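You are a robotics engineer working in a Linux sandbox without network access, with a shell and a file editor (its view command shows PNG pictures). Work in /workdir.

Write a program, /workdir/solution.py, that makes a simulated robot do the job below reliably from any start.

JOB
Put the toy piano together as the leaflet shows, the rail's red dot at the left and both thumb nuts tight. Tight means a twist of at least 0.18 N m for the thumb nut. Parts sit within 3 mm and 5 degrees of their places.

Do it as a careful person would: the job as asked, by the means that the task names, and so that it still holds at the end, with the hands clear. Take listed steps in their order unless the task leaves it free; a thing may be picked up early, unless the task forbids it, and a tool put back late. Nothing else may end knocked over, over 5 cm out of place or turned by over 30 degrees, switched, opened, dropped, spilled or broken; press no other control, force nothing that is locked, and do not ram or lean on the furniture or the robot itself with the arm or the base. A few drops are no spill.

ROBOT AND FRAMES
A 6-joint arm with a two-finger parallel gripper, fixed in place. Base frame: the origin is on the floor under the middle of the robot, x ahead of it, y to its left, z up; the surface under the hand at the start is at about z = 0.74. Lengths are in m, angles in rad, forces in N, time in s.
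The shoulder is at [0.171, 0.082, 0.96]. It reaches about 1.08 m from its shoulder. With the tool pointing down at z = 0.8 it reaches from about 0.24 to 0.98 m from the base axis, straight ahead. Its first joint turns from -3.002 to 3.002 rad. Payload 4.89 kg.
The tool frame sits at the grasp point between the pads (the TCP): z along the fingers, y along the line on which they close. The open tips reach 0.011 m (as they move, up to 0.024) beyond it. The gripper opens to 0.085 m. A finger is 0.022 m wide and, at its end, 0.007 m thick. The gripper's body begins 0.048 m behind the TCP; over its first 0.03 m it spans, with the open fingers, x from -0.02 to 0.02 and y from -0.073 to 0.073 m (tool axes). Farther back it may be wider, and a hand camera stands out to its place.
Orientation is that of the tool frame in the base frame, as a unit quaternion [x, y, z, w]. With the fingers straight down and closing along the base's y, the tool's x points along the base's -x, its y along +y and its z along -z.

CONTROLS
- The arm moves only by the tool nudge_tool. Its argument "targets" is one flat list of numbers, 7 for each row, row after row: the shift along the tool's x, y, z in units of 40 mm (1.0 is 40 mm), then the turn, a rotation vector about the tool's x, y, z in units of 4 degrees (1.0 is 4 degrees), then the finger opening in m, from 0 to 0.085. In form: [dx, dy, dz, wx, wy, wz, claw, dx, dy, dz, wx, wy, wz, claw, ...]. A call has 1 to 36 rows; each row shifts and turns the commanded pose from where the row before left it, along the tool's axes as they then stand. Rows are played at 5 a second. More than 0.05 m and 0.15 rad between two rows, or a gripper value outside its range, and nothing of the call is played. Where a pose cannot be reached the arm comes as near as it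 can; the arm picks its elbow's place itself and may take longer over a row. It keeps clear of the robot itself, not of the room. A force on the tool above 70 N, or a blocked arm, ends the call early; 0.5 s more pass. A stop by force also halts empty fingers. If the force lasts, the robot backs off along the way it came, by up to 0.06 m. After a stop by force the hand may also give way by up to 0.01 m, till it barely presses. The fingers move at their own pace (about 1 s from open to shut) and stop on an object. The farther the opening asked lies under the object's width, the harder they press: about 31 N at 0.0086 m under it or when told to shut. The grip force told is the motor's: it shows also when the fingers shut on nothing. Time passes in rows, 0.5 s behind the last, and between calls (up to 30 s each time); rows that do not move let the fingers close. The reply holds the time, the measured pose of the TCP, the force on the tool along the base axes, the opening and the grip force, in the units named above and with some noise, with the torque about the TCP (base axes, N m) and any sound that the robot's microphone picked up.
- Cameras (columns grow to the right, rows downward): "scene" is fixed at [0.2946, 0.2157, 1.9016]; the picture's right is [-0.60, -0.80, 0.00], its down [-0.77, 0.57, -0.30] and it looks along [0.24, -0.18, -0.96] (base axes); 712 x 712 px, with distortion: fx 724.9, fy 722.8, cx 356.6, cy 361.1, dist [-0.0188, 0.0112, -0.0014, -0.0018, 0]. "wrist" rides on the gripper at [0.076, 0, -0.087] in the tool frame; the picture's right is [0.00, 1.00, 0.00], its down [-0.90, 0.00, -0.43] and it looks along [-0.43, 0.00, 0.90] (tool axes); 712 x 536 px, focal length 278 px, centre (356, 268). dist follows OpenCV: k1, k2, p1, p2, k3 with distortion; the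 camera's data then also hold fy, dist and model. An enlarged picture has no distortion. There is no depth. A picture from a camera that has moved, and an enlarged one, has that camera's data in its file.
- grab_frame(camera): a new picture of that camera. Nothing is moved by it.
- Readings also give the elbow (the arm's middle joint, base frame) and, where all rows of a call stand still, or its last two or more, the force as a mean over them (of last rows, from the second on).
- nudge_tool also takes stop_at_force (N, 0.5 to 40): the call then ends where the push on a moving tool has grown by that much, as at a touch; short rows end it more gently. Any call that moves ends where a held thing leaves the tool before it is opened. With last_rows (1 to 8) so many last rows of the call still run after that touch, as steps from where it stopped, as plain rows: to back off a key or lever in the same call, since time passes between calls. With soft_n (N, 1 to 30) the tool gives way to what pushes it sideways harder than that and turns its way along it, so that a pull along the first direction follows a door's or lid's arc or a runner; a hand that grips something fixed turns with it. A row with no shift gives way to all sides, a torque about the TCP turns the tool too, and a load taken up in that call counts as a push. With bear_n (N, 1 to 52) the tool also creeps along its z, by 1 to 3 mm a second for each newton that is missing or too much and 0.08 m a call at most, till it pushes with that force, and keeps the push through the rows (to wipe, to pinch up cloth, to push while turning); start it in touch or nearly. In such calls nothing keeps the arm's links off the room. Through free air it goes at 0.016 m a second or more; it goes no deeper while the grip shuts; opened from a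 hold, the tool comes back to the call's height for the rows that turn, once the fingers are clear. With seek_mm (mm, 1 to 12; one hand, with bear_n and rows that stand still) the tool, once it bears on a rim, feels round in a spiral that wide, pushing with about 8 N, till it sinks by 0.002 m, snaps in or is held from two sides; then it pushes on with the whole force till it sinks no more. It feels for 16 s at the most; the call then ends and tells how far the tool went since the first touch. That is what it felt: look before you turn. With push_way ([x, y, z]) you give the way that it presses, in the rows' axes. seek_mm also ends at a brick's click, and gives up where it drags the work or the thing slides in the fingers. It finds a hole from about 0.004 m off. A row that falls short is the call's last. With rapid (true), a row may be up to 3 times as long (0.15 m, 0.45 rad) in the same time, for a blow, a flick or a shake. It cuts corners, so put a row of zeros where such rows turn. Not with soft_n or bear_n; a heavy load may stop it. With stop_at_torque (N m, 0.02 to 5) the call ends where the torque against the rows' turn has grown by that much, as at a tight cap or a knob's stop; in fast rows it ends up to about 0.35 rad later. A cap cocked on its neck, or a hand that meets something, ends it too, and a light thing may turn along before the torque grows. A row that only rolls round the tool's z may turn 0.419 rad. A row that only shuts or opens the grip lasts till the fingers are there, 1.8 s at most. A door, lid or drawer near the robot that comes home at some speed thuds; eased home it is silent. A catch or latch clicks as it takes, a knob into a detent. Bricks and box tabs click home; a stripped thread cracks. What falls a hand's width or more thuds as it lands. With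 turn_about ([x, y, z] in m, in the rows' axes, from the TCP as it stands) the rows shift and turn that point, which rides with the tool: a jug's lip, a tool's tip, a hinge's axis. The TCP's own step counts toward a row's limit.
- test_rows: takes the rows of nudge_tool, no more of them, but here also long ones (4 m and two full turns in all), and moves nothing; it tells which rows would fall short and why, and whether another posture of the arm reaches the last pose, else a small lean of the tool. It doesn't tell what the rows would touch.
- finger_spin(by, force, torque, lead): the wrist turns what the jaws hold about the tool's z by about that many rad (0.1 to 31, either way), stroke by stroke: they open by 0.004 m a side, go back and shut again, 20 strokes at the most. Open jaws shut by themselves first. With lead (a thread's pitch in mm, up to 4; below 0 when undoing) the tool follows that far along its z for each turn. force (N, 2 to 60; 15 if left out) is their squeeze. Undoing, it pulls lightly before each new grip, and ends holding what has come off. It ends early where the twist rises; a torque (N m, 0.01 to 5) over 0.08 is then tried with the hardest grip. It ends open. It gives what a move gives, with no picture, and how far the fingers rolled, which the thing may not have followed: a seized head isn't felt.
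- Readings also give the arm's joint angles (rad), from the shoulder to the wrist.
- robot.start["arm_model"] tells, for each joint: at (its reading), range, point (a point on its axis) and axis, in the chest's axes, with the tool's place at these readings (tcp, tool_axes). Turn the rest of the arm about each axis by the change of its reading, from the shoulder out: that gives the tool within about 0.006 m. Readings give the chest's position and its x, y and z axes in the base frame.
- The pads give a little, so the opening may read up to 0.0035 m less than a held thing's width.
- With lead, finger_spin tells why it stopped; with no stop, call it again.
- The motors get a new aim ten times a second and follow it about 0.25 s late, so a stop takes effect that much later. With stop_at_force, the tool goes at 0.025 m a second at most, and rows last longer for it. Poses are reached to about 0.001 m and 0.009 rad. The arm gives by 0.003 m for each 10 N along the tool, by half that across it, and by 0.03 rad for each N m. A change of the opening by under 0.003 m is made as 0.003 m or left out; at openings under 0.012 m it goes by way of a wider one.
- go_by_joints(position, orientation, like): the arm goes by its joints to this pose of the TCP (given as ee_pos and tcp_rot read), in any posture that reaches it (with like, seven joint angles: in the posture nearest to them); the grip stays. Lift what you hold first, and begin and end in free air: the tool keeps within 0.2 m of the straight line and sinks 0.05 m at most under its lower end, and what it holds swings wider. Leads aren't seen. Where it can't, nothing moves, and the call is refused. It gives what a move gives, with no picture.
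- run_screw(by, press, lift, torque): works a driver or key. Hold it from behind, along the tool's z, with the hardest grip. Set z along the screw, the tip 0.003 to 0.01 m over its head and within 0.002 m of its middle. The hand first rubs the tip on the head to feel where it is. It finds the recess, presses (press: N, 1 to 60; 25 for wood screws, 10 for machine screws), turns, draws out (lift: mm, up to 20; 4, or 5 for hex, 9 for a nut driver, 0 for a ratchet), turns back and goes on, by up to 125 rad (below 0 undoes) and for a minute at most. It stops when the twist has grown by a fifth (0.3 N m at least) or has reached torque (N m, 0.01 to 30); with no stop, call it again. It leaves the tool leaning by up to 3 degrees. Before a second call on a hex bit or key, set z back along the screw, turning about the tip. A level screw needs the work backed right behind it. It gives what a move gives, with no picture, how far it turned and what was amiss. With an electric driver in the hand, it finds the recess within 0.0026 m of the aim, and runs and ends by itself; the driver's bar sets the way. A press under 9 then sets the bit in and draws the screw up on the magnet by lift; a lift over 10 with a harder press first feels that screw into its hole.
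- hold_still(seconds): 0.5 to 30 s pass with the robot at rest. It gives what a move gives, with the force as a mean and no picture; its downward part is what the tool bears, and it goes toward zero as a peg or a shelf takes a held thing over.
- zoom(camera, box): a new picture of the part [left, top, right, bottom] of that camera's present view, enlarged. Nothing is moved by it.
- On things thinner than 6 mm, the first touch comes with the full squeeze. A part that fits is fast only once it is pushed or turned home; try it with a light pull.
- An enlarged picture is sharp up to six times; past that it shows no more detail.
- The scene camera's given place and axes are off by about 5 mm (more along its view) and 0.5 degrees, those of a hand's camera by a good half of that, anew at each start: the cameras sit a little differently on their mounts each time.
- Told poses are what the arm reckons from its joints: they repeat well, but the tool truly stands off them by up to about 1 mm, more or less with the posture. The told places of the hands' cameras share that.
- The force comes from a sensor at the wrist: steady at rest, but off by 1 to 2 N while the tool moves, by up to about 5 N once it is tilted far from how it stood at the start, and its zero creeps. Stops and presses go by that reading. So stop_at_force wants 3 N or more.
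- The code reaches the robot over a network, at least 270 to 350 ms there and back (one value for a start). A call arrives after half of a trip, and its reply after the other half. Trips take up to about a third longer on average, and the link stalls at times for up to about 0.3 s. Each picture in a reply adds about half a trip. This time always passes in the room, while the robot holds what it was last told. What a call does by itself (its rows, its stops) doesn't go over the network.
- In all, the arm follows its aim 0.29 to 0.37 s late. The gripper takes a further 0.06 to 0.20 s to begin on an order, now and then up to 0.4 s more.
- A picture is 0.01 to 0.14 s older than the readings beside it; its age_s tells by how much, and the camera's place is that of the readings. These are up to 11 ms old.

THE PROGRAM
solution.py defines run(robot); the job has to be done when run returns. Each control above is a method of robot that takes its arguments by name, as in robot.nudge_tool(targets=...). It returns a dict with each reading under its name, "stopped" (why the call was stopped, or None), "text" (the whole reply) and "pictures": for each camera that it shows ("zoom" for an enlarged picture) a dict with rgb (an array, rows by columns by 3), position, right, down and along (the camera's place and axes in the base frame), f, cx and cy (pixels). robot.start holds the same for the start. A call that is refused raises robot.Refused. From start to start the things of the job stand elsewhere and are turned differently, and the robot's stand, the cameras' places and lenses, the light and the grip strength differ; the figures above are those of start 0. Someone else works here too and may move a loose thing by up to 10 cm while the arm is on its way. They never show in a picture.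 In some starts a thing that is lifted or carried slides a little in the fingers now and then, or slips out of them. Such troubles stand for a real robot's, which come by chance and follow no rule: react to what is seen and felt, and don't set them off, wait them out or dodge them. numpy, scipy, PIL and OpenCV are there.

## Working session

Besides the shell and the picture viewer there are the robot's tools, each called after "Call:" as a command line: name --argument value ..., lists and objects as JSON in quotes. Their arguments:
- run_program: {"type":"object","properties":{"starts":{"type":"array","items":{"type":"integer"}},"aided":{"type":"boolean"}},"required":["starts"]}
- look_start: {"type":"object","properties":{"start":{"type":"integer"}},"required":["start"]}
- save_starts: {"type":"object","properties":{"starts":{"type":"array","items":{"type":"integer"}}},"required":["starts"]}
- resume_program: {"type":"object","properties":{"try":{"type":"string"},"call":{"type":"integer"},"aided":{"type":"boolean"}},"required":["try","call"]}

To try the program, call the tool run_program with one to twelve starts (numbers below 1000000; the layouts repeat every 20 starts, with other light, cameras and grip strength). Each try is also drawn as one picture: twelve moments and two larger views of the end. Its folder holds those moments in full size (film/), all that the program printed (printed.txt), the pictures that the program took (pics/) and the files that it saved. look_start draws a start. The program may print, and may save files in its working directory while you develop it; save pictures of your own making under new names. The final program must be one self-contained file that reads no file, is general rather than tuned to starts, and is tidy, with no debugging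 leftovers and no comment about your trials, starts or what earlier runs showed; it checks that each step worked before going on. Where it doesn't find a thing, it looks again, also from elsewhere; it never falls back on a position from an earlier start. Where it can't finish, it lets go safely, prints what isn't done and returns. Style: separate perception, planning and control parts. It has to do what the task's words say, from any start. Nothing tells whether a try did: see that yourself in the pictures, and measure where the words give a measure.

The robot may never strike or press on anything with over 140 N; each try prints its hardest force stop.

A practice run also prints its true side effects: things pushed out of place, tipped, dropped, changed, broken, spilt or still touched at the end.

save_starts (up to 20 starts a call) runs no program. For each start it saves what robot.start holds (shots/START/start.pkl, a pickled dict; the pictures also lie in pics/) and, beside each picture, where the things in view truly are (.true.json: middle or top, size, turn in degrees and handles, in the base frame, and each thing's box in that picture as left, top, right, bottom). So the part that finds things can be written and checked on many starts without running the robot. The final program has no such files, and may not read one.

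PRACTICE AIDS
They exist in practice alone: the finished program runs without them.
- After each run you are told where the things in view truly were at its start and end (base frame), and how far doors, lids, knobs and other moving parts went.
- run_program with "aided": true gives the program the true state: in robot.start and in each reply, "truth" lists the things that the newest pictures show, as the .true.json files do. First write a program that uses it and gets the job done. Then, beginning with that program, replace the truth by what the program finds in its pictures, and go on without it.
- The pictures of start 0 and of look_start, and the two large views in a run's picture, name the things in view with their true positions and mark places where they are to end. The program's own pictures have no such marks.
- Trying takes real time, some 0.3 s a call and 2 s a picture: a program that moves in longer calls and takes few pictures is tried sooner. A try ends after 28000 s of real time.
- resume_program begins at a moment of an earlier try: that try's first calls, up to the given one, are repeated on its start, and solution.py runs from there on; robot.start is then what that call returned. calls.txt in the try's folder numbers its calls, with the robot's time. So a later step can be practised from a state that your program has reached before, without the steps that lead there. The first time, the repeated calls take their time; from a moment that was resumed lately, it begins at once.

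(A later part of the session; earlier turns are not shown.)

```bash
cd /workdir && cat dev/src/f_job.py | head -420
```

```text
class Carrier:
    """Takes the hand, and the part in it, about the bench."""

    def __init__(self, robot):
        self.arm, self.router = Arm(robot), Router(Kinematics(robot.start))
        self.bench, self.load, self.width = Bench(), None, None

    @property
    def held(self):
        """The load where it is now."""
        return Body(self.load.kind, self.arm.tool @ self.load.pose)

    def gauge(self, claw=None):
        """A function that tells the clearance of the hand, as it is or opened to claw, and of its load at a pose."""
        opening = self.width if self.load else self.arm.opening if claw is None else claw
        return functools.partial(self.router.room, opening=opening, obstacles=self.bench.obstacles(), load=self.load)

    def try_to_go(self, target, claw=None):
        """Tells whether there was a route that the arm could follow."""
        arm = self.arm
        rooms = [self.gauge()] if claw is None or abs(claw - arm.opening) < 2 else [self.gauge(), self.gauge(claw)]
        legs = self.router.route(arm.tool, arm.joints, target, rooms, self.bench.obstacles())
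        arrived = legs and arm.travel(legs, 0.7 if self.load else 1.0, claw)
        if legs and arm.stopped:
            raise Setback(f"stopped on the way: {arm.stopped}")
        return bool(arrived)

    def go(self, target, claw=None):
        if not self.try_to_go(target, claw):
            raise Setback("there is no route")

    def rise(self, height, pace):
        """Tells whether nothing was in the way."""
        arm = self.arm
        leg = self.router.lift(arm.tool, arm.joints, arm.tool[2, 3] + height, self.gauge())
        return leg is not None and arm.travel([leg], pace)

    def photograph(self, points):
        """An enlarged view of the points."""
        return self.arm.photograph(framing(self.arm.tool, points), self.width)

    def view_from_afar(self, point, distance, facing, lean):
        """Brings the camera to bear on a point, that way or else from the robot's side. Tells whether it could."""
        outward, obstacles = self.router.kinematics.bearing(point), self.bench.obstacles()
        ways = ((facing, lean), (facing + 20, lean), (outward, 8), (outward, 18), (outward, 30))
        tools = (aimed(point, distance + farther, *way) for way in ways for farther in (0, 45, 90))
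        return any(self.router.room(tool, FULL_OPENING, obstacles, enough=25) >= 25
                   and self.try_to_go(tool, FULL_OPENING) for tool in tools)

    def views_around(self, points, distance, ways):
        """Enlarged views of the points from each way (degrees aside from the player's side, lean) that is open."""
        middle, facing = (points.min(axis=0) + points.max(axis=0)) / 2, heading(self.bench.case.pose[:3, 1])
        views = [self.photograph(points) for aside, lean in ways
                 if self.view_from_afar(middle, distance, facing + aside, lean)]
        if not views:
            raise Setback("the camera can't be brought to bear")
        return views


# =============================================================================
# The job: looking for the parts, fitting them, and what to do after a setback.
# =============================================================================

class Scout:
    """Looks for things and keeps the bench up to date."""

    STATIONS = [(x, y, 0) for y, xs in ((-230, (-390, -130, 130, 390)), (-80, (480, 240, -240, -480)),
                                        (70, (-390, -190, 190, 390))) for x in xs]
    THREE_SIDES = ((0, 0), (-60, 28), (60, 28))
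    FIVE_SIDES = ((-100, 22), (-40, 28), (0, 0), (40, 28), (100, 22))
    CALIBRATION_WAYS = ((0, 5), (-65, 10), (0, 28), (65, 10), (0, -17))

    def __init__(self, carrier):
        self.carrier, self.arm, self.bench = carrier, carrier.arm, carrier.bench
        self.survey_ways = itertools.cycle(((0, -5), (45, 8), (-45, 8)))

    def spot_case(self):
        """The case as seen from high up, or None."""
        views = []
        for bearing in (-25, -70, 20, 65):
            if self.carrier.view_from_afar(carry(turn(Z, bearing), (650, 0, TABLE_HEIGHT)), 600, bearing, -5):
                views.append(self.arm.photograph())
                case = find_case(views)
                if case:
                    return case
        return None

    def find_piano(self):
        """Measures the case, and the lens with it, from five sides."""
        bench, lens = self.bench, self.arm.lens
        for _ in range(3):
            lens.offset = np.eye(4)
            bench.case = self.spot_case()
            if bench.case:
                views = self.carrier.views_around(bench.case.corners, 280, self.CALIBRATION_WAYS)
                bench.case = calibrate(bench.case, views, lens)
                note("case", merit(bench.case, views, ()), difference(np.eye(4), lens.offset))
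                if merit(bench.case, views, ()) > 0.6:
                    return
        raise Setback("the piano's case wasn't found")

    def follow_piano(self):
        """Finds where the piano stands now; a light push is enough to shift it."""
        bench = self.bench
        views = self.carrier.views_around(bench.case.corners, 280, self.THREE_SIDES)
        for shoved in (False, True):
            piano = relocate(bench.piano, views) if shoved else bench.piano
            piano = search(piano, views, bench.loose, (2, 2, 0.3, 0.02, 0.02, 1), pose(piano.middle), 3)
            note("piano", piano.worth, difference(bench.case.pose, piano.pose))
            if piano.worth > LIKELY:
                bench.case = Body("case", piano.pose)
                return
        raise Setback("the piano isn't where it was")

    def survey(self):
        """Looks over the whole bench for the loose parts, each time from another side, and closely at doubtful ones."""
        bench, views = self.bench, []
        aside, lean = next(self.survey_ways)
        for station in carry(bench.case.pose, self.STATIONS):
            if self.carrier.view_from_afar(station, 330, heading(bench.case.pose[:3, 1]) + aside, lean):
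                views.append(self.arm.photograph(CLEAR_VIEW))
        bench.mat = bench.mat or find_mat(views, bench.case)
        self.update(list(bench.loose), Chart(bench.case.pose, (-580, 580), (-340, 170), 1.5), views)
        for body in list(bench.loose):
            if body in bench.loose and doubtful(body):
                self.inspect(body.middle, 45)
        bench.stand = bench.stand or first(stand for body in bench.loose for stand in with_stand(body))

    def inspect(self, point, radius):
        """Looks closely, from five sides, at what lies within radius of a point."""
        bench = self.bench
        ground = bench.case.pose @ pose(carry(inverse(bench.case.pose), point) * (1, 1, 0))
        near = [body for body in bench.loose if np.linalg.norm((body.middle - point)[:2]) < radius]
        scene = np.vstack([carry(ground, prism(ring(0, 0, radius + 30), [10], 2))] + [body.corners for body in near])
        views = self.carrier.views_around(scene, 155 + radius, self.FIVE_SIDES)
        span = (-radius - 70, radius + 70)
        self.update(near, Chart(ground, span, span, 1.5), views, closely=len(views) > 2)

    def comb(self):
        """Inspects the piano and then the whole bench, until nothing is missing."""
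        for point in carry(self.bench.case.pose, [(0, -30, 0), *sorted(self.STATIONS, key=np.linalg.norm)]):
            if not self.bench.complete:
                self.inspect(point, 110)

    def update(self, bodies, chart, views, closely=False):
        """Checks the known bodies against the views, then searches the chart for the missing and the doubtful."""
        bench, doubts = self.bench, []
        for body in bodies:
            bench.loose.remove(body)
            near = best_views(body.middle, views, bench.solids(), 3)
            seen = bench.witness(near).recheck(body) if near else body
            if seen:
                (doubts if doubtful(seen) else bench.loose).append(seen)
        for family in FAMILIES:
            count = bench.missing(family)
            if count > 0:
                others = bench.solids(without=[bench.stand] * ("music rest" in family.kinds))
                believed = [body for body in doubts if body.kind in family.kinds]
                found = find_parts(family, count, chart, views, bench.mat, others, believed)
                if closely and sum(body.worth > family.sure for body in found) < count:
                    found = credible(found + self.find_strays(family, chart, views, found), others)[:count]
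                    found = [body for body in found if body.worth > 0.55]
                bench.loose += found
                note("found", len(found), "of", count, *[(b.kind[:5], b.worth, carry(inverse(bench.case.pose), b.middle).round(), b.pose[2, :3]) for b in found if count < 2 or doubtful(b)])

    def find_strays(self, family, chart, views, found):
        """Looks for a part of the family that lies anyhow, apart from those that were found beyond doubt."""
        bench = self.bench
        sure = [body for body in found if body.worth > family.sure]
        kinds = bench.absent([body.kind for body in sure]) & set(family.kinds)
        known = sure + [thing for thing in bench.obstacles() if thing.kind != "leaflet"]
        cloud = EdgeCloud(chart, 150 if chart.covers(bench.case.middle) else 80, views, known, family.hue)
        return find_stray(family, sorted(kinds), cloud, Witness(views, bench.solids() + sure, bench.mat))

    def look_at_seat(self, kind, place):
        """The part at a seat as it is seen from here or, in doubt, from three sides; None if it isn't seen."""
        bench = self.bench
        seat = bench.seat(kind, place)
        found = find_at_seat(seat, [self.carrier.photograph(seat.corners)], bench.solids())
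        note("  check", found and (found.worth, difference(seat.pose, found.pose)))
        if found is None or not is_home(found, seat):
            self.follow_piano()
            seat = bench.seat(kind, place)
            found = find_at_seat(seat, self.carrier.views_around(seat.corners, 200, self.THREE_SIDES), bench.solids())
            note("  check again", found and (found.worth, difference(seat.pose, found.pose)))
        return found


class Fitter:
    """Takes parts and puts them in their places."""

    THREAD_PITCH, NUT_TORQUE = 1.0, 0.23
    AIMS = [carry(turn(Z, 137.5 * k), Y * np.sqrt(k) / 2) for k in range(16)]

    def __init__(self, carrier, scout):
        self.carrier, self.arm, self.bench, self.scout = carrier, carrier.arm, carrier.bench, scout
        self.planner = Planner(carrier.router, self.bench)
        self.scene = None

    def fetch(self, seat):
        """Ends holding a part for the seat. Keeps in scene the place where it last dealt with a part."""
        for _ in range(8):
            self.scene = None
            move = self.planner.next_move(seat)
            if move is None:
                raise Setback(f"there is no {seat.kind} that can be taken")
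            part, plan = move
            self.scene = part.middle
            if isinstance(plan, Drag):
                self.drag(part, plan)
                continue
            if not self.carrier.try_to_go(plan.tool @ shift(z=-Planner.STAND_OFF), plan.opening):
                self.planner.misses.append(plan.tool)
                continue
            view = self.carrier.photograph(part.corners)
            self.bench.loose.remove(part)
            seen = self.bench.witness([view]).recheck(part)
            note("seen", seen and (seen.kind, seen.worth, difference(part.pose, seen.pose)), plan.spot and plan.spot.pose[2, :3], plan.opening - plan.grip.width)
            if seen is None:
                self.planner.misses.append(plan.tool)
                raise Setback(f"the {part.kind} isn't where it was")
            same = min(alike(seen), key=lambda body: np.abs(difference(plan.body.pose, body.pose)[3:]).max())
            if not agree(same, plan.body, 10):
                self.bench.loose.append(seen)
                continue
            self.take(same, plan.grip, same.pose @ inverse(plan.body.pose) @ plan.tool)
            if plan.spot is None:
                return
            self.set_down(plan.spot, measured=not plan.grip.rough)
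        raise Setback(f"couldn't get hold of a {seat.kind}")

    def drag(self, part, plan):
        """Slides a part along under the shut fingertips, and sees where it has got to."""
        arm, carrier = self.arm, self.carrier
        carrier.go(raised(plan.tool, 35), 0)
        arm.feel(raised(plan.tool, 4), 4, 4)
        if not arm.feel(raised(plan.tool, -12), 3, 1):
            leg = between(arm.tool, pose(plan.way) @ arm.tool, int(np.linalg.norm(plan.way) / 3))
            arm.play(leg, bear_n=4, push_way=(-arm.tool[2, :3]).tolist())
        note("drag", plan.way, difference(plan.tool, arm.tool), arm.force)
        carrier.rise(50, 0.5)
        self.scout.inspect(part.middle + plan.way / 2, 70)

    def take(self, body, grip, tool):
        arm, carrier = self.arm, self.carrier
        if not arm.move(tool @ shift(z=-22), 0.6):
            self.give_up_on(tool, "the arm can't get there")
        arm.settle(tool @ shift(z=-22), 0.9)
        views, solids = [carrier.photograph(body.corners)], self.bench.solids()
        still = fit(body, views, solids, (1.5, 1.5, 0.5, 0.5, 0.5, 1), 5)
        strength, share = support(still, views, solids)
        note("  still", strength, share, difference(body.pose, still.pose))
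        if strength < 0.4 and share > 0.04:
            self.give_up_on(tool, f"the {body.kind} has been moved")
        if not arm.feel(tool, 8, 5):
            self.give_up_on(tool, "the fingers met something")
        arm.settle(tool, 0.9)
        off = difference(tool, arm.tool) * (1, 0, 1, 0, 1, 0)
        if not arm.grasp(grip.width, grip.rough):
            note("take", off, arm.opening - grip.width, arm.force)
            arm.grip(max(arm.opening, grip.width) + 8)
            self.give_up_on(tool, "the grip failed")
        note("take", grip.rough, off, arm.opening - grip.width, arm.force)
        carrier.load, carrier.width = Body(body.kind, inverse(grip.tool @ step(off))), grip.width
        if stands_over(self.bench.case, body.middle):
            self.ease_out(tool)
        if not carrier.rise(25, 0.3):
            raise Setback("the part can't be lifted")

    def ease_out(self, tool):
        """Lifts the load off the piano, unless it is caught there and would take the piano along."""
        arm, force = self.arm, self.arm.force
        arm.feel(raised(tool, 20), 4, 2)
        note("  ease", arm.force - force)
        if arm.force[2] < min(force[2], 0) - 2:
            arm.move(tool, 0.2)
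            self.let_go(4)
            self.give_up_on(tool, "the part is caught")

    def give_up_on(self, tool, why):
        """Backs away from a grip, which isn't tried again for this step."""
        self.planner.misses.append(tool)
        self.arm.move(self.arm.tool @ shift(z=-40), 0.5)
        raise Setback(why)

    def measure_load(self):
        """Finds how the load sits in the hand. Gives the view, which shows what is around the load too."""
        carrier = self.carrier
        around = box((-25, 25), (-25, 25), (-20, 0))
        view = carrier.photograph(np.vstack([carrier.held.corners + offset for offset in around]))
        held, pads = carrier.held, self.arm.tool @ shift(z=tip_reach(carrier.width) - 3)
        found = find_in_hand(held, view, self.bench.solids(), pads)
        note("  held", found.worth, difference(pads, found.pose @ inverse(held.pose) @ pads), self.arm.force)
        if max(found.worth, support(found, [view], self.bench.solids())[0]) < 0.4:
            raise Setback(f"the {held.kind} isn't seen in the hand")
        carrier.load = Body(held.kind, inverse(self.arm.tool) @ found.pose)
        return view

    def measure_case(self, view):
        """Finds where the case stands now, as seen from the very posture in which the load goes in."""
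        bench = self.bench
        others = [self.carrier.held, *bench.loose]
        frame = pose(self.carrier.held.middle, bench.case.pose[:3, :3])
        piano = search(bench.piano, [view], others, (1.2, 1.2, 0.3, 0.02, 0.02, 0.3), frame, 2)
        strength, share = support(piano, [view], others)
        note("  case", strength, share, difference(frame, piano.pose @ inverse(bench.case.pose) @ frame))
        if strength < 0.36:
            raise Setback("the case isn't where it was")
        bench.case = Body("case", piano.pose)

    def let_go(self, margin):
        """Opens the fingers by margin a side and draws them back."""
        arm, carrier = self.arm, self.carrier
        self.scene = carrier.held.middle
        arm.grip(carrier.width + 2 * margin)
        carrier.load = carrier.width = None
        arm.move(arm.tool @ shift(z=-45), 0.4)

    def set_down(self, spot, measured=True):
        """Leaves the load in the pose of spot, and sees how it has come to lie."""
        arm, carrier = self.arm, self.carrier
        carrier.go(raised(spot.pose @ inverse(carrier.load.pose), 25))
        if measured:
            self.measure_load()
        tool = spot.pose @ inverse(carrier.load.pose)
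        touched = not (arm.feel(raised(tool, 6), 4, 4) and arm.feel(raised(tool, -2 if measured else -8), 4, 1))
        note("  down", touched, difference(spot.pose, carrier.held.pose), arm.force)
        self.let_go(5)
        seen = self.bench.witness([carrier.photograph(spot.corners)]).recheck(spot)
        note("  lies", seen and (seen.kind, seen.worth, difference(spot.pose, seen.pose)))
        self.bench.loose += [seen] * bool(seen)
        if seen is None or seen.worth < 0.6 or not measured:
            self.scout.inspect(spot.middle, 45 + spot.shape.radius / 2)

    def put_aside(self):
        """Frees the hand: at a free spot if there is one, else on whatever is below."""
        arm, carrier = self.arm, self.carrier
        spot = self.planner.resting_place(carrier.held, Grip(inverse(carrier.load.pose), carrier.width))
        if spot and carrier.try_to_go(raised(spot.pose @ inverse(carrier.load.pose), 25)):
            self.set_down(spot, measured=False)
        else:
            arm.feel(raised(arm.tool, -400), 4, 4)
            self.let_go(5)

    def lower_into(self, place):
        """Lowers the load onto its pins or into its slot, trying anew whenever it lands on an edge."""
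        arm, carrier, bench = self.arm, self.carrier, self.bench
        way = INSERTIONS[carrier.load.kind]

        def over(*poise):
            return bench.case.pose @ place @ way.poised(*poise) @ inverse(carrier.load.pose)

        def heights():
            return carry(inverse(bench.case.pose @ place) @ carrier.held.pose, way.points)[:, 2]

        carrier.go(over(way.entry + 12))
        for attempt, aside in enumerate(self.AIMS):
            self.measure_case(self.measure_load())
            if heights().min() < way.entry - 1:
                arm.move(raised(arm.tool, way.entry + 1 - heights().min()), 0.3)
            start = over(way.entry, aside, (-1) ** attempt)
            if arm.feel(start, 6, 4):
                arm.settle(start, 0.5, carry(carrier.load.pose, way.points), 6)
                arm.feel(over(way.goal, aside), 4, 2)
                note("  low", carry(inverse(bench.case.pose @ place) @ carrier.held.pose, way.points) - way.points, arm.force, arm.torque)
                if (heights() >= way.enough).any() and heights().mean() < way.entry - 3.6:
                    arm.feel(over(way.goal, aside), 8, 2)
                    note("  push", heights(), arm.force)
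            if (heights() < way.enough).all():
                self.measure_load()
                note("  verify", heights())
                if (heights() < way.enough + 1 + 0.2 * attempt).all():
                    return
            arm.move(raised(arm.tool, max(3, way.entry + 3 - heights().min())), 0.3)
        raise Setback(f"the {carrier.load.kind} doesn't go in")

    def screw_down(self, nut, place):
        """Runs a nut down its stud in light strokes that spare the piano's back, and tightens it."""
        arm, carrier = self.arm, self.carrier
        seat, grip = self.bench.case.pose @ place, fitting_grips("thumb nut")[0]
        height, middle = difference(seat, nut.pose)[2], -10 * np.sign(place[0, 3])
        if carrier.load is None:
            carrier.go(raised(seat @ grip.tool, height + 35), grip.width + 8)
            self.bench.loose.remove(nut)
        self.scene, carrier.load, carrier.width = nut.middle, None, None

        def open_at(roll):
            tool = raised(seat @ grip.tool, max(0, height)) @ turn(Z, roll)
            arm.grip(grip.width + 6)
            arm.move(tool)
            arm.settle(tool, 0.7, tries=2)

        for _ in range(20):
            open_at(middle - 30)
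            ran_free = arm.strokes(4, 60, grip.width - 3, grip.width + 6.5, 0.13)
            note("  strokes", ran_free, height, difference(seat @ grip.tool, arm.tool), arm.opening, arm.force, arm.torque * 100)
            height -= self.THREAD_PITCH * (4 if ran_free else 2) / 6
            if not ran_free:
                open_at(middle - 20)
                if arm.tighten(grip.width, 42, self.NUT_TORQUE):
                    arm.grip(grip.width + 7)
                    carrier.rise(45, 0.4)
                    return
        open_at(0)
        arm.move(raised(seat @ grip.tool, 45), 0.4)
        raise Setback("the thumb nut doesn't get tight")


class Job:
    """The leaflet's steps in their order, each one checked and, after a setback, tried again."""

    TRIES = 12

    def __init__(self, robot):
        self.carrier = Carrier(robot)
        self.arm, self.bench = self.carrier.arm, self.carrier.bench
        self.scout = Scout(self.carrier)
        self.fitter = Fitter(self.carrier, self.scout)
```

```bash
cd /workdir && sed -n 420,520p dev/src/f_job.py; cat dev/src/e_control.py; cat dev/devtools.py
```

```text
        self.fitter = Fitter(self.carrier, self.scout)

    def take_stock(self, surveys):
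        for _ in range(surveys):
            self.scout.survey()
            if self.bench.complete:
                return

    def fit_part(self, kind, place):
        bench, fitter = self.bench, self.fitter
        started = first(part for part in bench.loose if on_stud(part, bench.seat(kind, place)))
        if not started:
            fitter.fetch(bench.seat(kind, raised(place, 12 * (kind == "thumb nut"))))
            fitter.lower_into(place)
        if kind == "thumb nut":
            fitter.screw_down(started or self.carrier.held, place)
        else:
            fitter.let_go(2.5)
        found = self.scout.look_at_seat(kind, place)
        if found is None or not is_home(found, bench.seat(kind, place)):
            bench.loose += [found] * bool(found)
            raise Setback(f"the {kind} isn't home")
        bench.add_seated(kind, place)

    def free_hand(self):
        """Puts down what is held. Tells where a part was last dealt with, if anywhere."""
        carrier = self.carrier
        if carrier.load and self.arm.hold is None:
            self.fitter.scene, carrier.load, carrier.width = carrier.held.middle, None, None
        carrier.rise(40, 0.4)
        if carrier.load:
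            self.fitter.put_aside()
        return self.fitter.scene

    def recover(self, thoroughly):
        scene = self.free_hand()
        self.scout.follow_piano()
        if scene is not None:
            self.scout.inspect(scene, 110)
        if scene is None or thoroughly or not self.bench.complete:
            self.take_stock(1)
        if thoroughly:
            self.scout.comb()

    def prepare(self, _attempt):
        self.scout.find_piano()
        self.take_stock(2)
        dump(self.carrier, "survey")

    def carry_out(self, name, kind, place):
        """Tells whether the step was done."""
        def action(attempt):
            if attempt:
                self.recover(thoroughly=attempt % 3 == 0)
            self.fit_part(kind, place)
            dump(self.carrier, len(self.bench.seated))

        note("==", name)
        self.fitter.planner.misses.clear()
        return persist(name, action, self.TRIES)

    def withdraw(self, _attempt):
        self.free_hand()
        self.carrier.rise(60, 0.6)


def persist(name, action, tries):
    """Calls action with the count of setbacks so far until it gets through. Tells whether it did.

    A fit or a plan that fails for want of usable data is a setback like any other.
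    """
    for attempt in range(tries):
        try:
            action(attempt)
            return True
        except (Setback, ValueError, cv2.error) as setback:
            print(f"Setback ({name}): {setback}")
            note("SETBACK", setback, *[traceback.format_exc()] * (not isinstance(setback, Setback)))
    return False


def run(robot):
    job = Job(robot)
    if persist("looking round", job.prepare, 3):
        for name, kind, place in STEPS:
            if not job.carry_out(name, kind, place):
                break
    persist("drawing back", job.withdraw, 3)
    left = [name for name, _, _ in STEPS[len(job.bench.seated):]]
    print("Not done: " + ", ".join(left) if left else "The piano is put together.")


# =============================================================================
# Control: the arm, the fingers and the hand's camera.
# =============================================================================

class Setback(Exception):
    """A step didn't go as planned."""


class Arm:
    """Plays poses as rows of nudge_tool and keeps the latest readings."""

    ROW_SHIFT, ROW_TURN, ROW_ROLL, CALL_ROWS = 46.0, 8.0, 22.0, 36

    def __init__(self, robot):
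        self.robot = robot
        self.claw, self.hold, self.lens, self.offset = FULL_OPENING, None, Lens(), np.eye(4)
        self.read(robot.start)

    def call(self, control, **arguments):
        try:
            return getattr(self.robot, control)(**arguments)
        except self.robot.Refused as refusal:
            raise Setback(f"{control} was refused: {refusal}") from refusal

    def read(self, reply):
        self.reading = pose(1000 * np.array(reply["ee_pos"]), Rotation.from_quat(reply["tcp_rot"]).as_matrix())
        self.tool, self.lead = self.reading @ self.offset, np.eye(4)
        self.joints = np.array(reply["joint angles"])
        self.opening = 1000 * reply["grip_width"]
        self.force, self.torque = np.array(reply["force"]), np.array(reply["torque"])
        self.stopped = reply["stopped"]
        if self.hold is not None and self.opening < self.hold:
            self.hold = None
            raise Setback("the part slipped out of the fingers")

    @property
    def aim(self):
        """The pose that the next row starts from. The arm lands with some scatter, so a miss is only half made up for."""
        return self.tool @ self.lead

    def play(self, poses, claws=None, **options):
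        """One row for each pose. Tells whether the tool got to the last one, neither stopped nor falling short."""
        claws = [self.claw] * len(poses) if claws is None else claws
        rows = [np.r_[difference(a, b) / (40, 40, 40, 4, 4, 4), claw / 1000]
                for a, b, claw in zip([self.aim] + poses, poses, claws)]
        self.claw = claws[-1]
        for start in range(0, len(rows), self.CALL_ROWS):
            targets = np.ravel(rows[start:start + self.CALL_ROWS]).tolist()
            self.read(self.call("nudge_tool", targets=targets, **options))
            miss = difference(self.tool, poses[start:start + self.CALL_ROWS][-1])
            if self.stopped or np.abs(miss).max() > 6:
                return False
        self.lead = step(miss / 2 * (np.abs(miss).max() < 1.5))
        return True

    def paced(self, start, leg, pace):
        """Rows along a leg that speed up and slow down, at up to pace times the longest row."""
        poses = [start] + leg
        steps = np.array([difference(a, b) for a, b in zip(poses, leg)])
        effort = np.maximum(np.linalg.norm(steps[:, :3], axis=1) / self.ROW_SHIFT,
                            np.linalg.norm(steps[:, 3:], axis=1) / self.ROW_TURN) / pace
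        done = np.r_[0, np.cumsum(effort + 1e-9)]
        if done[-1] < 1e-3:
            return []
        for count in itertools.count(1):
            speeds = np.minimum(1, 0.35 * np.minimum(np.arange(count) + 1, count - np.arange(count)))
            if speeds.sum() >= done[-1]:
                break
        places = np.interp(np.cumsum(speeds) / speeds.sum() * done[-1], done, np.arange(len(done)))
        indices = np.minimum(places.astype(int), len(leg) - 1)
        return [poses[k] @ step((place - k) * steps[k]) for k, place in zip(indices, places)]

    def travel(self, legs, pace=1.0, claw=None):
        """Follows the legs; the fingers go to claw once the first leg is behind."""
        rows, claws, start = [], [], self.tool
        for leg in legs:
            rows += self.paced(start, leg, pace)
            claws += [self.claw if claw is None or leg is legs[0] else claw] * (len(rows) - len(claws))
            start = leg[-1]
        if claw is not None and abs(claw - self.claw) > 1:
            waits = max(0, 5 - claws.count(claw))
            rows, claws = rows + [start] * waits, claws + [claw] * waits
        return self.play(rows, claws) if rows else True

    def move(self, target, pace=1.0):
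        return self.travel([between(self.tool, target, 8)], pace)

    def settle(self, target, tolerance, points=((0, 0, 0),), tries=3):
        """Corrects the pose until the points, given in the tool's axes, are within tolerance of their level places."""
        for _ in range(tries):
            errors = (carry(self.tool, points) - carry(target, points)) * (1, 1, 0.5)
            if np.linalg.norm(errors, axis=1).max() < tolerance or not self.play([target]):
                return

    def feel(self, target, force, stride):
        """Goes straight to the target in short rows. Tells whether it got there without meeting that force."""
        size = difference(self.tool, target)
        count = int(max(np.linalg.norm(size[:3]) / stride, np.linalg.norm(size[3:]) / 2)) + 1
        return self.play(between(self.tool, target, count), stop_at_force=force)

    def grip(self, opening):
        self.hold = None
        self.play([self.aim], [np.clip(opening, 0, FULL_OPENING)])

    def grasp(self, width, rough=False):
        """Squeezes a thing of that width, or of any up to it. Tells whether the fingers stopped on it.

        Keeps in hold the opening under which the thing is gone.
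        """
        self.grip(0)
        if (3 if rough else width - 4.5) < self.opening < width + 2 + 2 * rough:
            self.hold = 2.5 if rough else self.opening - 2
        return self.hold is not None

    def strokes(self, count, sweep, shut, wide, torque):
        """Rolls forward with the fingers shut and back with them wide, count times, or till the twist reaches torque."""
        angles = np.linspace(0, sweep, int(sweep / self.ROW_ROLL) + 2)
        stroke = [(angle, shut) for angle in angles] + [(angle, wide) for angle in angles[::-1]]
        angles, claws = zip(*(stroke * count)[:-len(angles)])
        return self.play([self.aim @ turn(Z, angle) for angle in angles], claws, stop_at_torque=torque)

    def twist_at(self, target):
        """Goes to the target and reads, at rest, the twist about the tool's z."""
        self.play([target])
        return -self.torque @ self.tool[:3, 2]

    def tighten(self, width, sweep, torque):
        """Grips and rolls on in small steps, by sweep at most. Tells whether the twist rose to torque and stayed up."""
        zero = np.mean([self.twist_at(self.aim) for _ in range(4)])
        if self.grasp(width):
            start, twists = self.aim, [0.0, 0.0]
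            for angle in np.arange(1.5, sweep, 1.5):
                twists.append(self.twist_at(start @ turn(Z, angle)) - zero)
                if twists[-1] >= torque and twists[-2] >= 0.7 * torque or np.mean(twists[-3:]) >= 0.92 * torque:
                    note("  twist", zero * 100, np.array(twists) * 100)
                    return True
            note("  twist failed", zero * 100, np.array(twists) * 100)
        return False

    def photograph(self, region=None, opening=None):
        """A view from the hand's camera. From here on the tool's pose is reckoned from that view's."""
        if region is None:
            picture = self.call("grab_frame", camera="wrist")["pictures"]["wrist"]
        else:
            picture = self.call("zoom", camera="wrist", box=[round(edge) for edge in region])["pictures"]["zoom"]
        view = View(picture, self.opening if opening is None else opening, self.lens)
        self.offset, self.tool = inverse(self.reading) @ view.tool, view.tool
        return view

import pickle, os, faulthandler, traceback
faulthandler.dump_traceback_later(9000, exit=True)
np.set_printoptions(suppress=True, precision=1, linewidth=200)
def _fmt(a):
    if isinstance(a, np.ndarray): return '[' + ' '.join(f'{v:.1f}' if abs(a).max() > .5 else f'{v:.2f}' for v in a.ravel()) + ']'
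    if isinstance(a, (float, np.floating)): return f'{a:.2f}'
    if isinstance(a, (tuple, list)): return ' '.join(map(_fmt, a))
    return str(a)
CALLS = [0]
def note(*a):
    with open('notes.txt', 'a') as f: f.write(f'{CALLS[0]} ' + _fmt(a) + '\n')
class Counting:
    def __init__(s, robot): s._r = robot; s.start = robot.start; s.Refused = robot.Refused
    def __getattr__(s, n):
        f = getattr(s._r, n)
        def g(**k):
            CALLS[0] += 1
            r = f(**k)
            if r.get('stopped'): note('   STOP', r['stopped'])
            s.last = r
            if 'sound' in r.get('text', ''): note('   SOUND', [l for l in r['text'].split('\n') if 'sound' in l])
            if 'ee_pos' in r:
                t = np.array(k.get('targets', [0] * 7)).reshape(-1, 7)
                with open('trace.txt', 'a') as o: o.write(f'{CALLS[0]} {n} ' + _fmt((len(t), t[:, :3].sum(0) * 40, t[:, 3:6].sum(0) * 4, t[-1, 6] * 1000, '->', np.array(r['ee_pos']) * 1000, r['grip_width'] * 1000, np.array(r['force']), np.array(r['torque']), r['stopped'])) + str({a: b for a, b in k.items() if a != 'targets'}) + '\n')
                with open('texts.txt', 'a') as o: o.write(f'{CALLS[0]} ' + r['text'] + '\n')
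            return r
        return g
def dump(c, name, prefix='state'):
    b = c.bench; P = lambda x: x and (x.kind, x.pose, x.worth)
    pickle.dump(dict(calls=CALLS[0], kin=c.router.kinematics.__dict__, lens=c.arm.lens.offset, offset=c.arm.offset, claw=c.arm.claw, hold=c.arm.hold, case=P(b.case), mat=P(b.mat), stand=P(b.stand), loose=[P(x) for x in b.loose], seated=b.seated, load=P(c.load), width=c.width,
       arm={k: getattr(c.arm, k) for k in ('tool', 'reading', 'joints', 'opening', 'force', 'torque', 'stopped')}), open(f'{prefix}_{name}.pkl', 'wb'))
def restore(robot, d):
    def B(t):
        if t is None: return None
        b = Body(t[0], t[1]); b.worth = t[2]; return b
    c = Carrier.__new__(Carrier); k = Kinematics.__new__(Kinematics); k.__dict__.update(d['kin']); c.router = Router(k)
    a = c.arm = Arm.__new__(Arm); a.robot = robot; a.lens = Lens(); a.lens.offset = d['lens']; a.offset = d['offset']; a.claw = d['claw']; a.__dict__.update(d['arm'])
    b = c.bench = Bench(); b.case = B(d['case']); a.hold = d.get('hold'); b.mat = B(d['mat']); b.stand = B(d['stand']); b.loose = [B(x) for x in d['loose']]; [b.add_seated(*t) for t in d['seated']]; a.lead = np.eye(4); c.load = B(d['load']); c.width = d['width']; CALLS[0] = d['calls']
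    return c

def resumed(robot):
    return restore(robot, pickle.load(open(open('/workdir/dev/resume.txt').read().strip(), 'rb')))

def job_of(c):
    j = Job.__new__(Job); j.carrier = c; j.arm, j.bench = c.arm, c.bench; j.scout = Scout(c); j.fitter = Fitter(c, j.scout); return j
_run = run
def run(robot):
    _run(Counting(robot))
_CARRIER = []
_ci = Carrier.__init__
def _carrier_init(self, robot): _ci(self, robot); _CARRIER.append(self)
Carrier.__init__ = _carrier_init
_ph = Arm.photograph
def _photograph(self, *a):
    v = _ph(self, *a)
    if _CARRIER and _CARRIER[0].bench.case: dump(_CARRIER[0], CALLS[0], 'shot')
    return v
Arm.photograph = _photograph
```

```bash
cd /workdir && cat dev/src/d2_grips.py
```

```text
WHITE_ORDER = [WHITE_KEYS[k] for k in (0, 1, 2, 0, 1, 1, 2, 3)]
STEPS = [
    *((f"white key {k + 1}", WHITE_ORDER[k], shift(x, PIN_ROW, FELT_TOP)) for k, x in enumerate(WHITE_XS)),
    *((f"sharp key {k + 1}", "sharp key", shift(x, PIN_ROW, FELT_TOP)) for k, x in enumerate(SHARP_XS)),
    ("rail", "rail", shift(0, PIN_ROW, CHEEK_TOP)),
    ("left thumb nut", "thumb nut", shift(-STUD_X, PIN_ROW, RAIL_TOP)),
    ("right thumb nut", "thumb nut", shift(STUD_X, PIN_ROW, RAIL_TOP)),
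    ("music rest", "music rest", shift(0, SLOT_Y, LID_TOP)),
]


class Insertion:
    """How a part goes in.

    The points that are aimed; their heights over the seat when just clear, to go for, and low enough to let go;
    the part's play; how far toward the player it is aimed, to keep a key's tail off the ledge behind it;
    the tilt with which one end goes first, to part the neighbours;
    and the lean toward the player that keeps the hand off the piano's back. The part rights itself when let go.
    """

    def __init__(self, points, entry, goal, enough, play, shy=0.0, tilt=0.0, lean=0.0):
        self.points, self.entry, self.goal = np.array(points, float), entry, goal
        self.enough, self.play, self.shy, self.tilt, self.lean = np.array(enough), play, shy, tilt, lean

    def poised(self, height, aside=np.zeros(3), dip=0):
        """The part's pose in its seat's axes: aside in units of the play, its front (dip 1) or tail (-1) the lowest."""
        tilted = turn(X, self.lean + dip * self.tilt)
        return pose(self.play * aside - self.shy * Y + (height - carry(tilted, self.points)[:, 2].min()) * Z) @ tilted


INSERTIONS = {
    **dict.fromkeys(WHITE_KEYS, Insertion([(0, 0, 0), (0, -89, 0)], 19, 12.8, (16.2, 14.6), 0.6, shy=0.6)),
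    "sharp key": Insertion([(0, 0, 0), (0, -51, 0)], 19, 11.5, 13, 0.5, shy=0.4, tilt=4.0),
    "rail": Insertion([(-STUD_X, 0, 0), (STUD_X, 0, 0)], 29, 19, 22, 0.6, shy=-0.3, lean=15.5),
    "thumb nut": Insertion([(0, 0, 0)], 15, 2, 9, 0.9),
    "music rest": Insertion([(-55, 0, 0), (55, 0, 0)], 15, 2, 5, 1.1),
}


class Bench:
    """What is known of the things on the table."""

    def __init__(self):
        self.case, self.mat, self.stand = None, None, None
        self.loose, self.seated, self.outline = [], [], SHAPES["case"]

    def add_seated(self, kind, place):
        self.seated.append((kind, place))
        self.outline = self.outline.joined(SHAPES[kind], place)

    @property
    def piano(self):
        """The case with all that is seated in it, as one body."""
        return Body("case", self.case.pose, self.outline)

    @property
    def strays(self):
        """The loose parts that lie on the piano."""
        return [part for part in self.loose if stands_over(self.case, part.middle)]

    def missing(self, family):
        known = [kind for kind, _ in self.seated] + [body.kind for body in self.loose]
        return family.count - sum(kind in family.kinds for kind in known)

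    def absent(self, besides):
        """The kinds of which not all parts are known, even with the kinds besides."""
        known = [kind for kind, _ in self.seated] + [body.kind for body in self.loose] + besides
        return set(collections.Counter(kind for _, kind, _ in STEPS) - collections.Counter(known))

    @property
    def complete(self):
        return not any(self.missing(family) > 0 for family in FAMILIES)

    def seat(self, kind, place):
        return Body(kind, self.case.pose @ place)

    def solids(self, without=()):
        """The things that can hide one another."""
        things = [self.case, *(self.seat(*seated) for seated in self.seated), *self.loose, self.stand]
        return [thing for thing in things if thing and thing not in without]

    def witness(self, views):
        return Witness(views, self.solids(), self.mat)

    def obstacles(self, without=()):
        """All that the hand has to keep clear of. The leaflet leans back from behind the mat and the parts."""
        if self.case is None:
            return []
        ground = (self.mat or self.case).pose
        corners = carry(inverse(ground), np.vstack([body.corners for body in self.solids()]))
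        foot = max(SHAPES["mat"].high[1], corners[corners[:, 0] > 0, 1].max()) + 5
        fixed = [Body("pins", self.case.pose), Body("table", ground), Body("leaflet", ground @ shift(y=foot))]
        return self.solids(without) + fixed + [self.mat] * bool(self.mat)


class Grip:
    """The tool's pose in a part's axes while it holds the part, and the part's width between the pads.

    In a rough grip the pads don't meet flat faces, so the part may turn between them.
    """

    def __init__(self, tool, width, rough=False):
        self.tool, self.width, self.rough = tool, width, rough

    @classmethod
    def at(cls, tip, closing, approach, width):
        axes = np.c_[np.cross(closing, approach), closing, approach]
        return cls(pose(tip - approach * tip_reach(width), axes), width)


def fitting_grips(kind):
    """The grips in which a part can go to its seat, the handiest first."""
    def from_above(tips, closing, width, leans=(0,)):
        return [Grip.at(np.array(tip) + 8 * abs(np.sin(np.radians(lean))) * Z, side * closing,
                        carry(turn(closing, lean), -Z), width) for lean in leans for tip in tips for side in (-1, 1)]

    if kind in WHITE_KEYS:
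        return from_above([(0, -77, 6.5), (0, -77, 10.8), (0, -92, 10.8)], X, 22.2, (0, 12, -12))
    if kind == "sharp key":
        return from_above([(0, -30, 13), (0, -30, 20), (0, -48, 20)], X, 10.8, (0, 12, -12))
    if kind == "rail":
        return from_above([(0, 0, 6.0)], Y, 25.8, (0, 12, -12))
    if kind == "thumb nut":
        return from_above([(0, 0, 5.5)], X, 25.2)[:1]
    return [Grip.at(np.array([-side * 22, 0, 55]), side * Y, carry(turn(Y, side * lean), -Z), 6.0)
            for lean in (0, 12, -12) for side in (1, -1)]


def pinches(kind):
    """Boxes within a part whose two faces across an axis the pads can bear on: (axis, low corner, high corner)."""
    if kind in WHITE_KEYS:
        tail = SHAPES[kind].solids[-1].corners
        left, right = tail[:, 0].min(), tail[:, 0].max()
        return [(0, (-11.1, -108, 0), (11.1, -66, 16.8)), (0, (left, -52, 0), (right, 11.9, 16.8)),
                (2, (-11, -108, 0), (11, -66, 16.8)), (2, (-5.5, -66, 0), (5.5, 0, 16.8))]
    if kind == "sharp key":
        return [(0, (-5.4, -63, 0), (5.4, -15, 27.8)), (1, (-5.4, -63.4, 0), (5.4, 11.9, 16.8))]
    if kind == "rail":
        return [(axis, (-118, -12.9, 0), (118, 12.9, 13.8)) for axis in (1, 2)]
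    if kind == "thumb nut":
        return [(0, (-12.6, -3.5, 4.5), (12.6, 3.5, 15.5))]
    return [(1, (-55, -3, 5), (55, 3, 70)), (2, (-15, -3, 0), (15, 3, 76.1))]


def stances(kind):
    """The part's axes that may point up when it is set down, the most useful first."""
    return [Z, Y] if kind in WHITE_KEYS else [Z, Y, -Y] if kind == "thumb nut" else [Z, X, -X]


def alike(body):
    """The body in each pose in which it is just the same."""
    angles = range(0, 360, 30) if body.kind == "thumb nut" else [0]
    return [Body(body.kind, body.pose @ turn(Z, angle)) for angle in angles]


def turning_grips(kind, ups):
    """Grips that keep the pads off the ground whichever of the part's directions in ups points up, the best first."""
    shape, ranked = SHAPES[kind], []
    for axis, low, high in pinches(kind):
        closing, low, high = np.eye(3)[axis], np.array(low), np.array(high)
        if np.abs(ups @ closing).max() > 0.35:
            continue

        def spread_over(margin, spacing):
            counts = np.minimum(30, (high - low + 2 * margin) / spacing).astype(int) + 1
            lines = [np.linspace(a - margin, b + margin, count) for a, b, count in zip(low, high, counts)]
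            lines[axis] = [(low[axis] + high[axis]) / 2]
            return box(*lines)

        face, width = spread_over(0, 1.0), (high - low)[axis]
        area = np.prod(high - low) / width
        for angle in range(0, 360, 9):
            approach = carry(turn(closing, angle), np.roll(closing, 1))
            steepness, aside = (ups @ -approach).min(), np.cross(closing, approach)
            if steepness < 0.57:
                continue
            tips = spread_over(6, 0.7)
            dip = 11 * np.abs(ups @ aside) + (width / 2 + 7) * np.abs(ups @ closing)
            tips = tips[(tips @ ups.T - dip > (shape.corners @ ups.T).min(axis=0) + 2).all(axis=1)]
            behind, beside = ((tips @ way)[:, None] - face @ way for way in (approach, aside))
            covered = (behind > 0) & (behind < 30) & (np.abs(beside) < 11)
            share = covered.mean(axis=1)
            off_middle = np.linalg.norm(covered @ face / np.maximum(covered.sum(axis=1), 1)[:, None] - shape.middle, axis=1)
            off_pad = np.abs((beside * covered).sum(axis=1)) / np.maximum(covered.sum(axis=1), 1)
            score = np.minimum(share * area, 160) / 160 + steepness - off_middle / 150 - off_pad / 100
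            score[share * area < min(30, area / 16)] = -np.inf
            sections = np.floor((tips - shape.middle)[:, (high - low).argmax()] / 5 + 0.5)
            for section in np.unique(sections[np.isfinite(score)]):
                best = np.where(sections == section, score, -np.inf).argmax()
                ranked += [(score[best], Grip.at(tips[best], side * closing, approach, width)) for side in (1, -1)]
    return [grip for _, grip in sorted(ranked, key=operator.itemgetter(0), reverse=True)]


def rough_grips(body, yaws):
    """Grips from above that span some section of a part as it lies, square to one of the headings, the best first."""
    ranked = []
    for yaw, lean in itertools.product(yaws, (0, 15, -15, 30, -30, 45, -45)):
        frame = pose(body.middle) @ turn(Z, yaw) @ turn(Y, lean)
        points = carry(inverse(frame) @ body.pose, body.shape.points)
        for x, depth in itertools.product(np.linspace(-1, 1, 25) * body.shape.radius, (18, 13, 10, 8, 6)):
            section = points[np.abs(points[:, 0] - x) < 11]
            if len(section) < 10 or np.ptp(section[:, 0]) < min(12, 0.6 * np.ptp(points[:, 0])):
                continue
            tip, left, right = section[:, 2].max() - depth, section[:, 1].min(), section[:, 1].max()
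            if right - left - 1 < np.ptp(section[section[:, 2] > tip + 2.5, 1]) < FULL_OPENING - 8:
                for side in (1, -1):
                    grip = Grip.at(np.array([x, (left + right) / 2, tip]), side * Y, -Z, right - left)
                    ranked.append((abs(x) / body.shape.radius + abs(lean) / 50 + grip.width / 60 - depth / 12,
                                   Grip(inverse(body.pose) @ frame @ grip.tool, grip.width, rough=True)))
    return [grip for _, grip in sorted(ranked, key=operator.itemgetter(0))]


class Plan:
    """How to take a part, and where to put it down if it can't go straight to its seat."""

    def __init__(self, body, grip, tool, opening):
        self.body, self.grip, self.tool, self.opening, self.spot = body, grip, tool, opening, None


class Drag:
    """Where to set the shut fingertips on a part, and the level shift that slides it into the open."""

    def __init__(self, tool, way):
        self.tool, self.way = tool, way


class Planner:
    """Chooses grips and places that are within reach and leave the hand room."""

    STAND_OFF, GREATEST_DROP = 55.0, 13.5
    PATIENCE = 15.0  # seconds of computing for each way of taking a part

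    def __init__(self, router, bench):
        self.router, self.bench = router, bench
        self.final_grips, self.misses = [], []

    def approach(self, body, grip, obstacles, roll=0, spare=2.0):
        """The widest way for the hand to come to the grip or leave it, leaning sideways by roll, or None."""
        tips = shift(z=tip_reach(grip.width) - 3)
        tool = body.pose @ grip.tool @ tips @ turn(X, roll) @ inverse(tips)
        way = [tool @ shift(z=-back) for back in (0, 10, 25, self.STAND_OFF)]
        if tool[2, 2] > -0.5 or self.router.room(tool, grip.width, obstacles, enough=spare) < min(spare, 0.6 * spare):
            return None
        if any(np.abs(difference(tool, miss)).max() < 3 for miss in self.misses):
            return None
        if not all(self.router.reaches(place, obstacles) for place in way[::3]):
            return None
        for margin in (9, 6, 4):
            opening = min(FULL_OPENING, grip.width + 2 * margin)
            if all(self.router.room(place, opening, [body, *obstacles], enough=spare) >= spare for place in way):
                return Plan(body, grip, tool, opening)
        return None

    def can_seat(self, seat, grip):
        """Whether the hand can bring a part down over its seat in that grip, low enough, and open there."""
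        way, obstacles = INSERTIONS[seat.kind], self.bench.obstacles(without=self.bench.strays)
        tool = seat.pose @ turn(X, way.lean) @ grip.tool
        lowest = max(self.GREATEST_DROP * ("key" in seat.kind), way.goal)
        ways = [(lowest, 5)] + [(lowest + height, 0) for height in range(0, 40, 6)]
        return (all(self.router.reaches(raised(tool, height), obstacles) for height in (0, 45))
                and all(self.router.room(raised(tool, height), grip.width + wider, obstacles, enough=1) > 0.7
                        for height, wider in ways))

    def straight_to(self, seat, part, obstacles, rolls):
        """A plan that takes the part to its seat in one grip, or None."""
        for grip, roll in itertools.product(self.final_grips * (part.kind == seat.kind), rolls):
            bodies = [body for body in alike(part) if abs((body.pose @ grip.tool)[2, 1]) < 0.3]
            plan = first(self.approach(body, grip, obstacles, roll) for body in self.handiest(bodies, grip))
            if plan:
                return plan
        return None

    def handiest(self, bodies, grip):
        """The poses in the order of how plainly the camera sees the part, and how little the wrist has to turn."""
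        def awkwardness(body):
            tool = body.pose @ grip.tool
            eye, outward = carry(tool @ shift(z=-self.STAND_OFF), CAMERA_MOUNT[:3, 3]), unit(tool[:3, 3] * (1, 1, 0))
            hidden = np.any([other.hides(eye, carry(body.pose, body.shape.points[::8]), 0)
                             for other in self.bench.solids() if other.kind != body.kind], axis=0).mean()
            return 8 * hidden + 4 * abs(tool[2, 1]) + tool[:3, 0] @ outward / 4

        return sorted(bodies, key=awkwardness)

    def by_way_of_table(self, seat, part, obstacles, rolls):
        """A plan that sets the part down in the open, upright or nearer to upright, or None."""
        for up in stances(part.kind):
            deadline = time.process_time() + self.PATIENCE
            for body in sorted(alike(part), key=lambda body: abs(body.pose[2, 0]))[:6]:
                if up[2] == 0 and body.pose[2, :3] @ up > 0.7:
                    continue
                for grip, roll in itertools.product(turning_grips(body.kind, np.array([body.pose[2, :3], up])), rolls):
                    plan = time.process_time() < deadline and self.approach(body, grip, obstacles, roll)
                    if plan:
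                        plan.spot = self.free_spot(seat, body, grip, up, obstacles)
                        if plan.spot:
                            return plan
        return None

    def free_spot(self, seat, body, grip, up, obstacles):
        """The part standing on the bare table before the mat, where that grip can leave it, or None."""
        mat = self.bench.mat
        level = pose(axes=Rotation.align_vectors([Z], [body.pose[:3, :3] @ up])[0].as_matrix() @ body.pose[:3, :3])
        places = carry(mat.pose, box(range(-330, 331, 55), (-190, -240), [-MAT_THICKNESS]))
        standing = [thing for thing in obstacles if thing.kind != "table"]
        middle, deadline = (body.middle + 2 * self.bench.case.middle) / 3, time.process_time() + self.PATIENCE
        for place in sorted(places, key=lambda place: np.linalg.norm(place - middle)):
            for angle in (0, 45, -45, 90, -90, 135, -135, 180):
                spot = Body(body.kind, pose(place) @ turn(Z, angle) @ level @ pose(-body.shape.middle))
                spot.pose = raised(spot.pose, place[2] - spot.corners[:, 2].min())
                if (time.process_time() < deadline and clearance(spot, standing, 30) >= 30
                        and self.approach(Body(spot.kind, raised(spot.pose, 6 * grip.rough)), grip, obstacles)
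                        and self.leads_on(seat, spot, obstacles)):
                    return spot
        return None

    def leads_on(self, seat, spot, obstacles):
        """Whether a part that stands at the spot could be taken on from there, to its seat or to be turned further."""
        up = spot.pose[2, :3]
        if seat is None or seat.kind != spot.kind or np.abs(up).max() < 0.97:
            return True
        if up[2] > 0.97:
            return self.straight_to(seat, spot, obstacles, [0]) is not None
        return self.by_way_of_table(seat, spot, obstacles, [0]) is not None

    def resting_place(self, body, grip):
        """Where a part that is held in that grip can be left, or None."""
        if body.kind == "music rest" and self.bench.stand:
            return Body(body.kind, self.bench.stand.pose)
        up = max(np.vstack([np.eye(3), -np.eye(3)]), key=lambda axis: body.pose[2, :3] @ axis)
        return self.free_spot(None, body, grip, up, self.bench.obstacles())

    def roughly(self, seat, part, obstacles, spare):
        """A plan that only gets an awkwardly lying part out onto the bare table, or None."""
        deadline, up = time.process_time() + 3 * self.PATIENCE, part.pose[2, :3]
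        if part.kind == "thumb nut":
            yaws, ups = heading(self.bench.case.pose[:3, 0]) + np.arange(0, 180, 30), [up]
        else:
            yaws = heading(long_axis(part)) + np.array([0, 90])
            ups = [unit(up * (np.arange(3) != (part.shape.high - part.shape.low).argmax()) + 1e-3), up]
        for grip in rough_grips(part, yaws):
            plan = time.process_time() < deadline and self.approach(part, grip, obstacles, spare=spare)
            if plan:
                plan.spot = first(self.free_spot(seat, part, grip, way, obstacles) for way in ups)
                if plan.spot:
                    return plan
        return None

    def dragging(self, part, obstacles, wanted):
        """A drag that leaves the part at least the room wanted on all sides, and more than it has, or None."""
        standing = [thing for thing in obstacles if thing.kind not in ("table", "mat")]
        top, deepest = np.r_[part.middle[:2], part.corners[:, 2].max()], min(0, clearance(part, obstacles, 1)) - 1.2

        def room_after(way, things):
            return clearance(Body(part.kind, pose(way) @ part.pose), things, 25)

        ways = [length * turn(Z, angle)[:3, 0] for length in (20, 35, 55, 80) for angle in range(0, 360, 20)]
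        wanted = max(wanted, room_after(0, standing) + 4)
        for way in sorted(ways, key=lambda way: np.linalg.norm(way) / 12 - room_after(way, standing)):
            path = np.linspace(0, way, 8)
            if room_after(way, standing) < wanted or min(room_after(at, obstacles) for at in path) < deepest:
                continue
            for lean, ahead, facing in itertools.product((0, 15, 30), (0, 4, 8), range(0, 360, 45)):
                tips = hanging(top + ahead * unit(way), heading(long_axis(part)) + facing, lean)
                tool = raised(tips, 11 * np.sin(np.radians(lean))) @ shift(z=-tip_reach(0))
                places = [pose(at) @ tool for at in path] + [raised(tool, height) for height in (15, 35)]
                if (all(self.router.room(place, 0, obstacles, enough=2) >= 2 for place in places)
                        and all(self.router.reaches(place, obstacles) for place in places[7:])):
                    return Drag(tool, way)
        return None

    def ways_out(self, seat, part):
        """Ways to bring a part into the open, the plainest first: a part to move and its plan or drag, if it has one."""
        obstacles = self.bench.obstacles(without=[part])
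        yield part, self.roughly(seat, part, obstacles, 2.0)
        yield part, self.dragging(part, obstacles, 16)
        for other in sorted(self.bench.loose, key=lambda other: gap(part, other, 45)):
            if other is not part and other.kind != "music rest" and gap(part, other, 45) < 45:
                around = self.bench.obstacles(without=[other])
                yield other, (self.by_way_of_table(None, other, around, [0, 9, -9])
                              or self.roughly(None, other, around, 2.0) or self.dragging(other, around, 16))
        yield part, self.roughly(seat, part, obstacles, 0.3) or self.dragging(part, obstacles, 0)
        for graze in (1, 2.5, 4):
            yield part, self.roughly(seat, part, obstacles, -graze)

    def wanted_parts(self, seat):
        """What lies on the piano goes first. A key that isn't upright may be another than it seems."""
        loose = sorted(self.bench.loose,
                       key=lambda part: np.linalg.norm(part.middle - seat.middle) + 150 * doubtful(part))
        return (self.bench.strays or [part for part in loose if part.kind == seat.kind]
                or [part for part in loose if part.kind in family_of(seat.kind).kinds and part.pose[2, 2] < 0.7])

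    def next_move(self, seat):
        """The loose part to move next for a seat and the plan or the drag for it, or None."""
        self.final_grips = [grip for grip in fitting_grips(seat.kind) if self.can_seat(seat, grip)]
        parts = [self.uppermost(part) for part in self.wanted_parts(seat)]
        for rolls, way, part in itertools.product(([0], [9, -9]), (self.straight_to, self.by_way_of_table), parts):
            plan = way(seat, part, self.bench.obstacles(without=[part]), rolls)
            if plan:
                return part, plan
        return first(move for part in parts for move in self.ways_out(seat, part) if move[1])

    def uppermost(self, part):
        """The part or, if others lie on it, the one on top."""
        above = [other for other in self.bench.loose if other.middle[2] > part.middle[2]
                 and gap(Body(part.kind, raised(part.pose, 8)), other, 0) < -3]
        return self.uppermost(above[0]) if above else part
```

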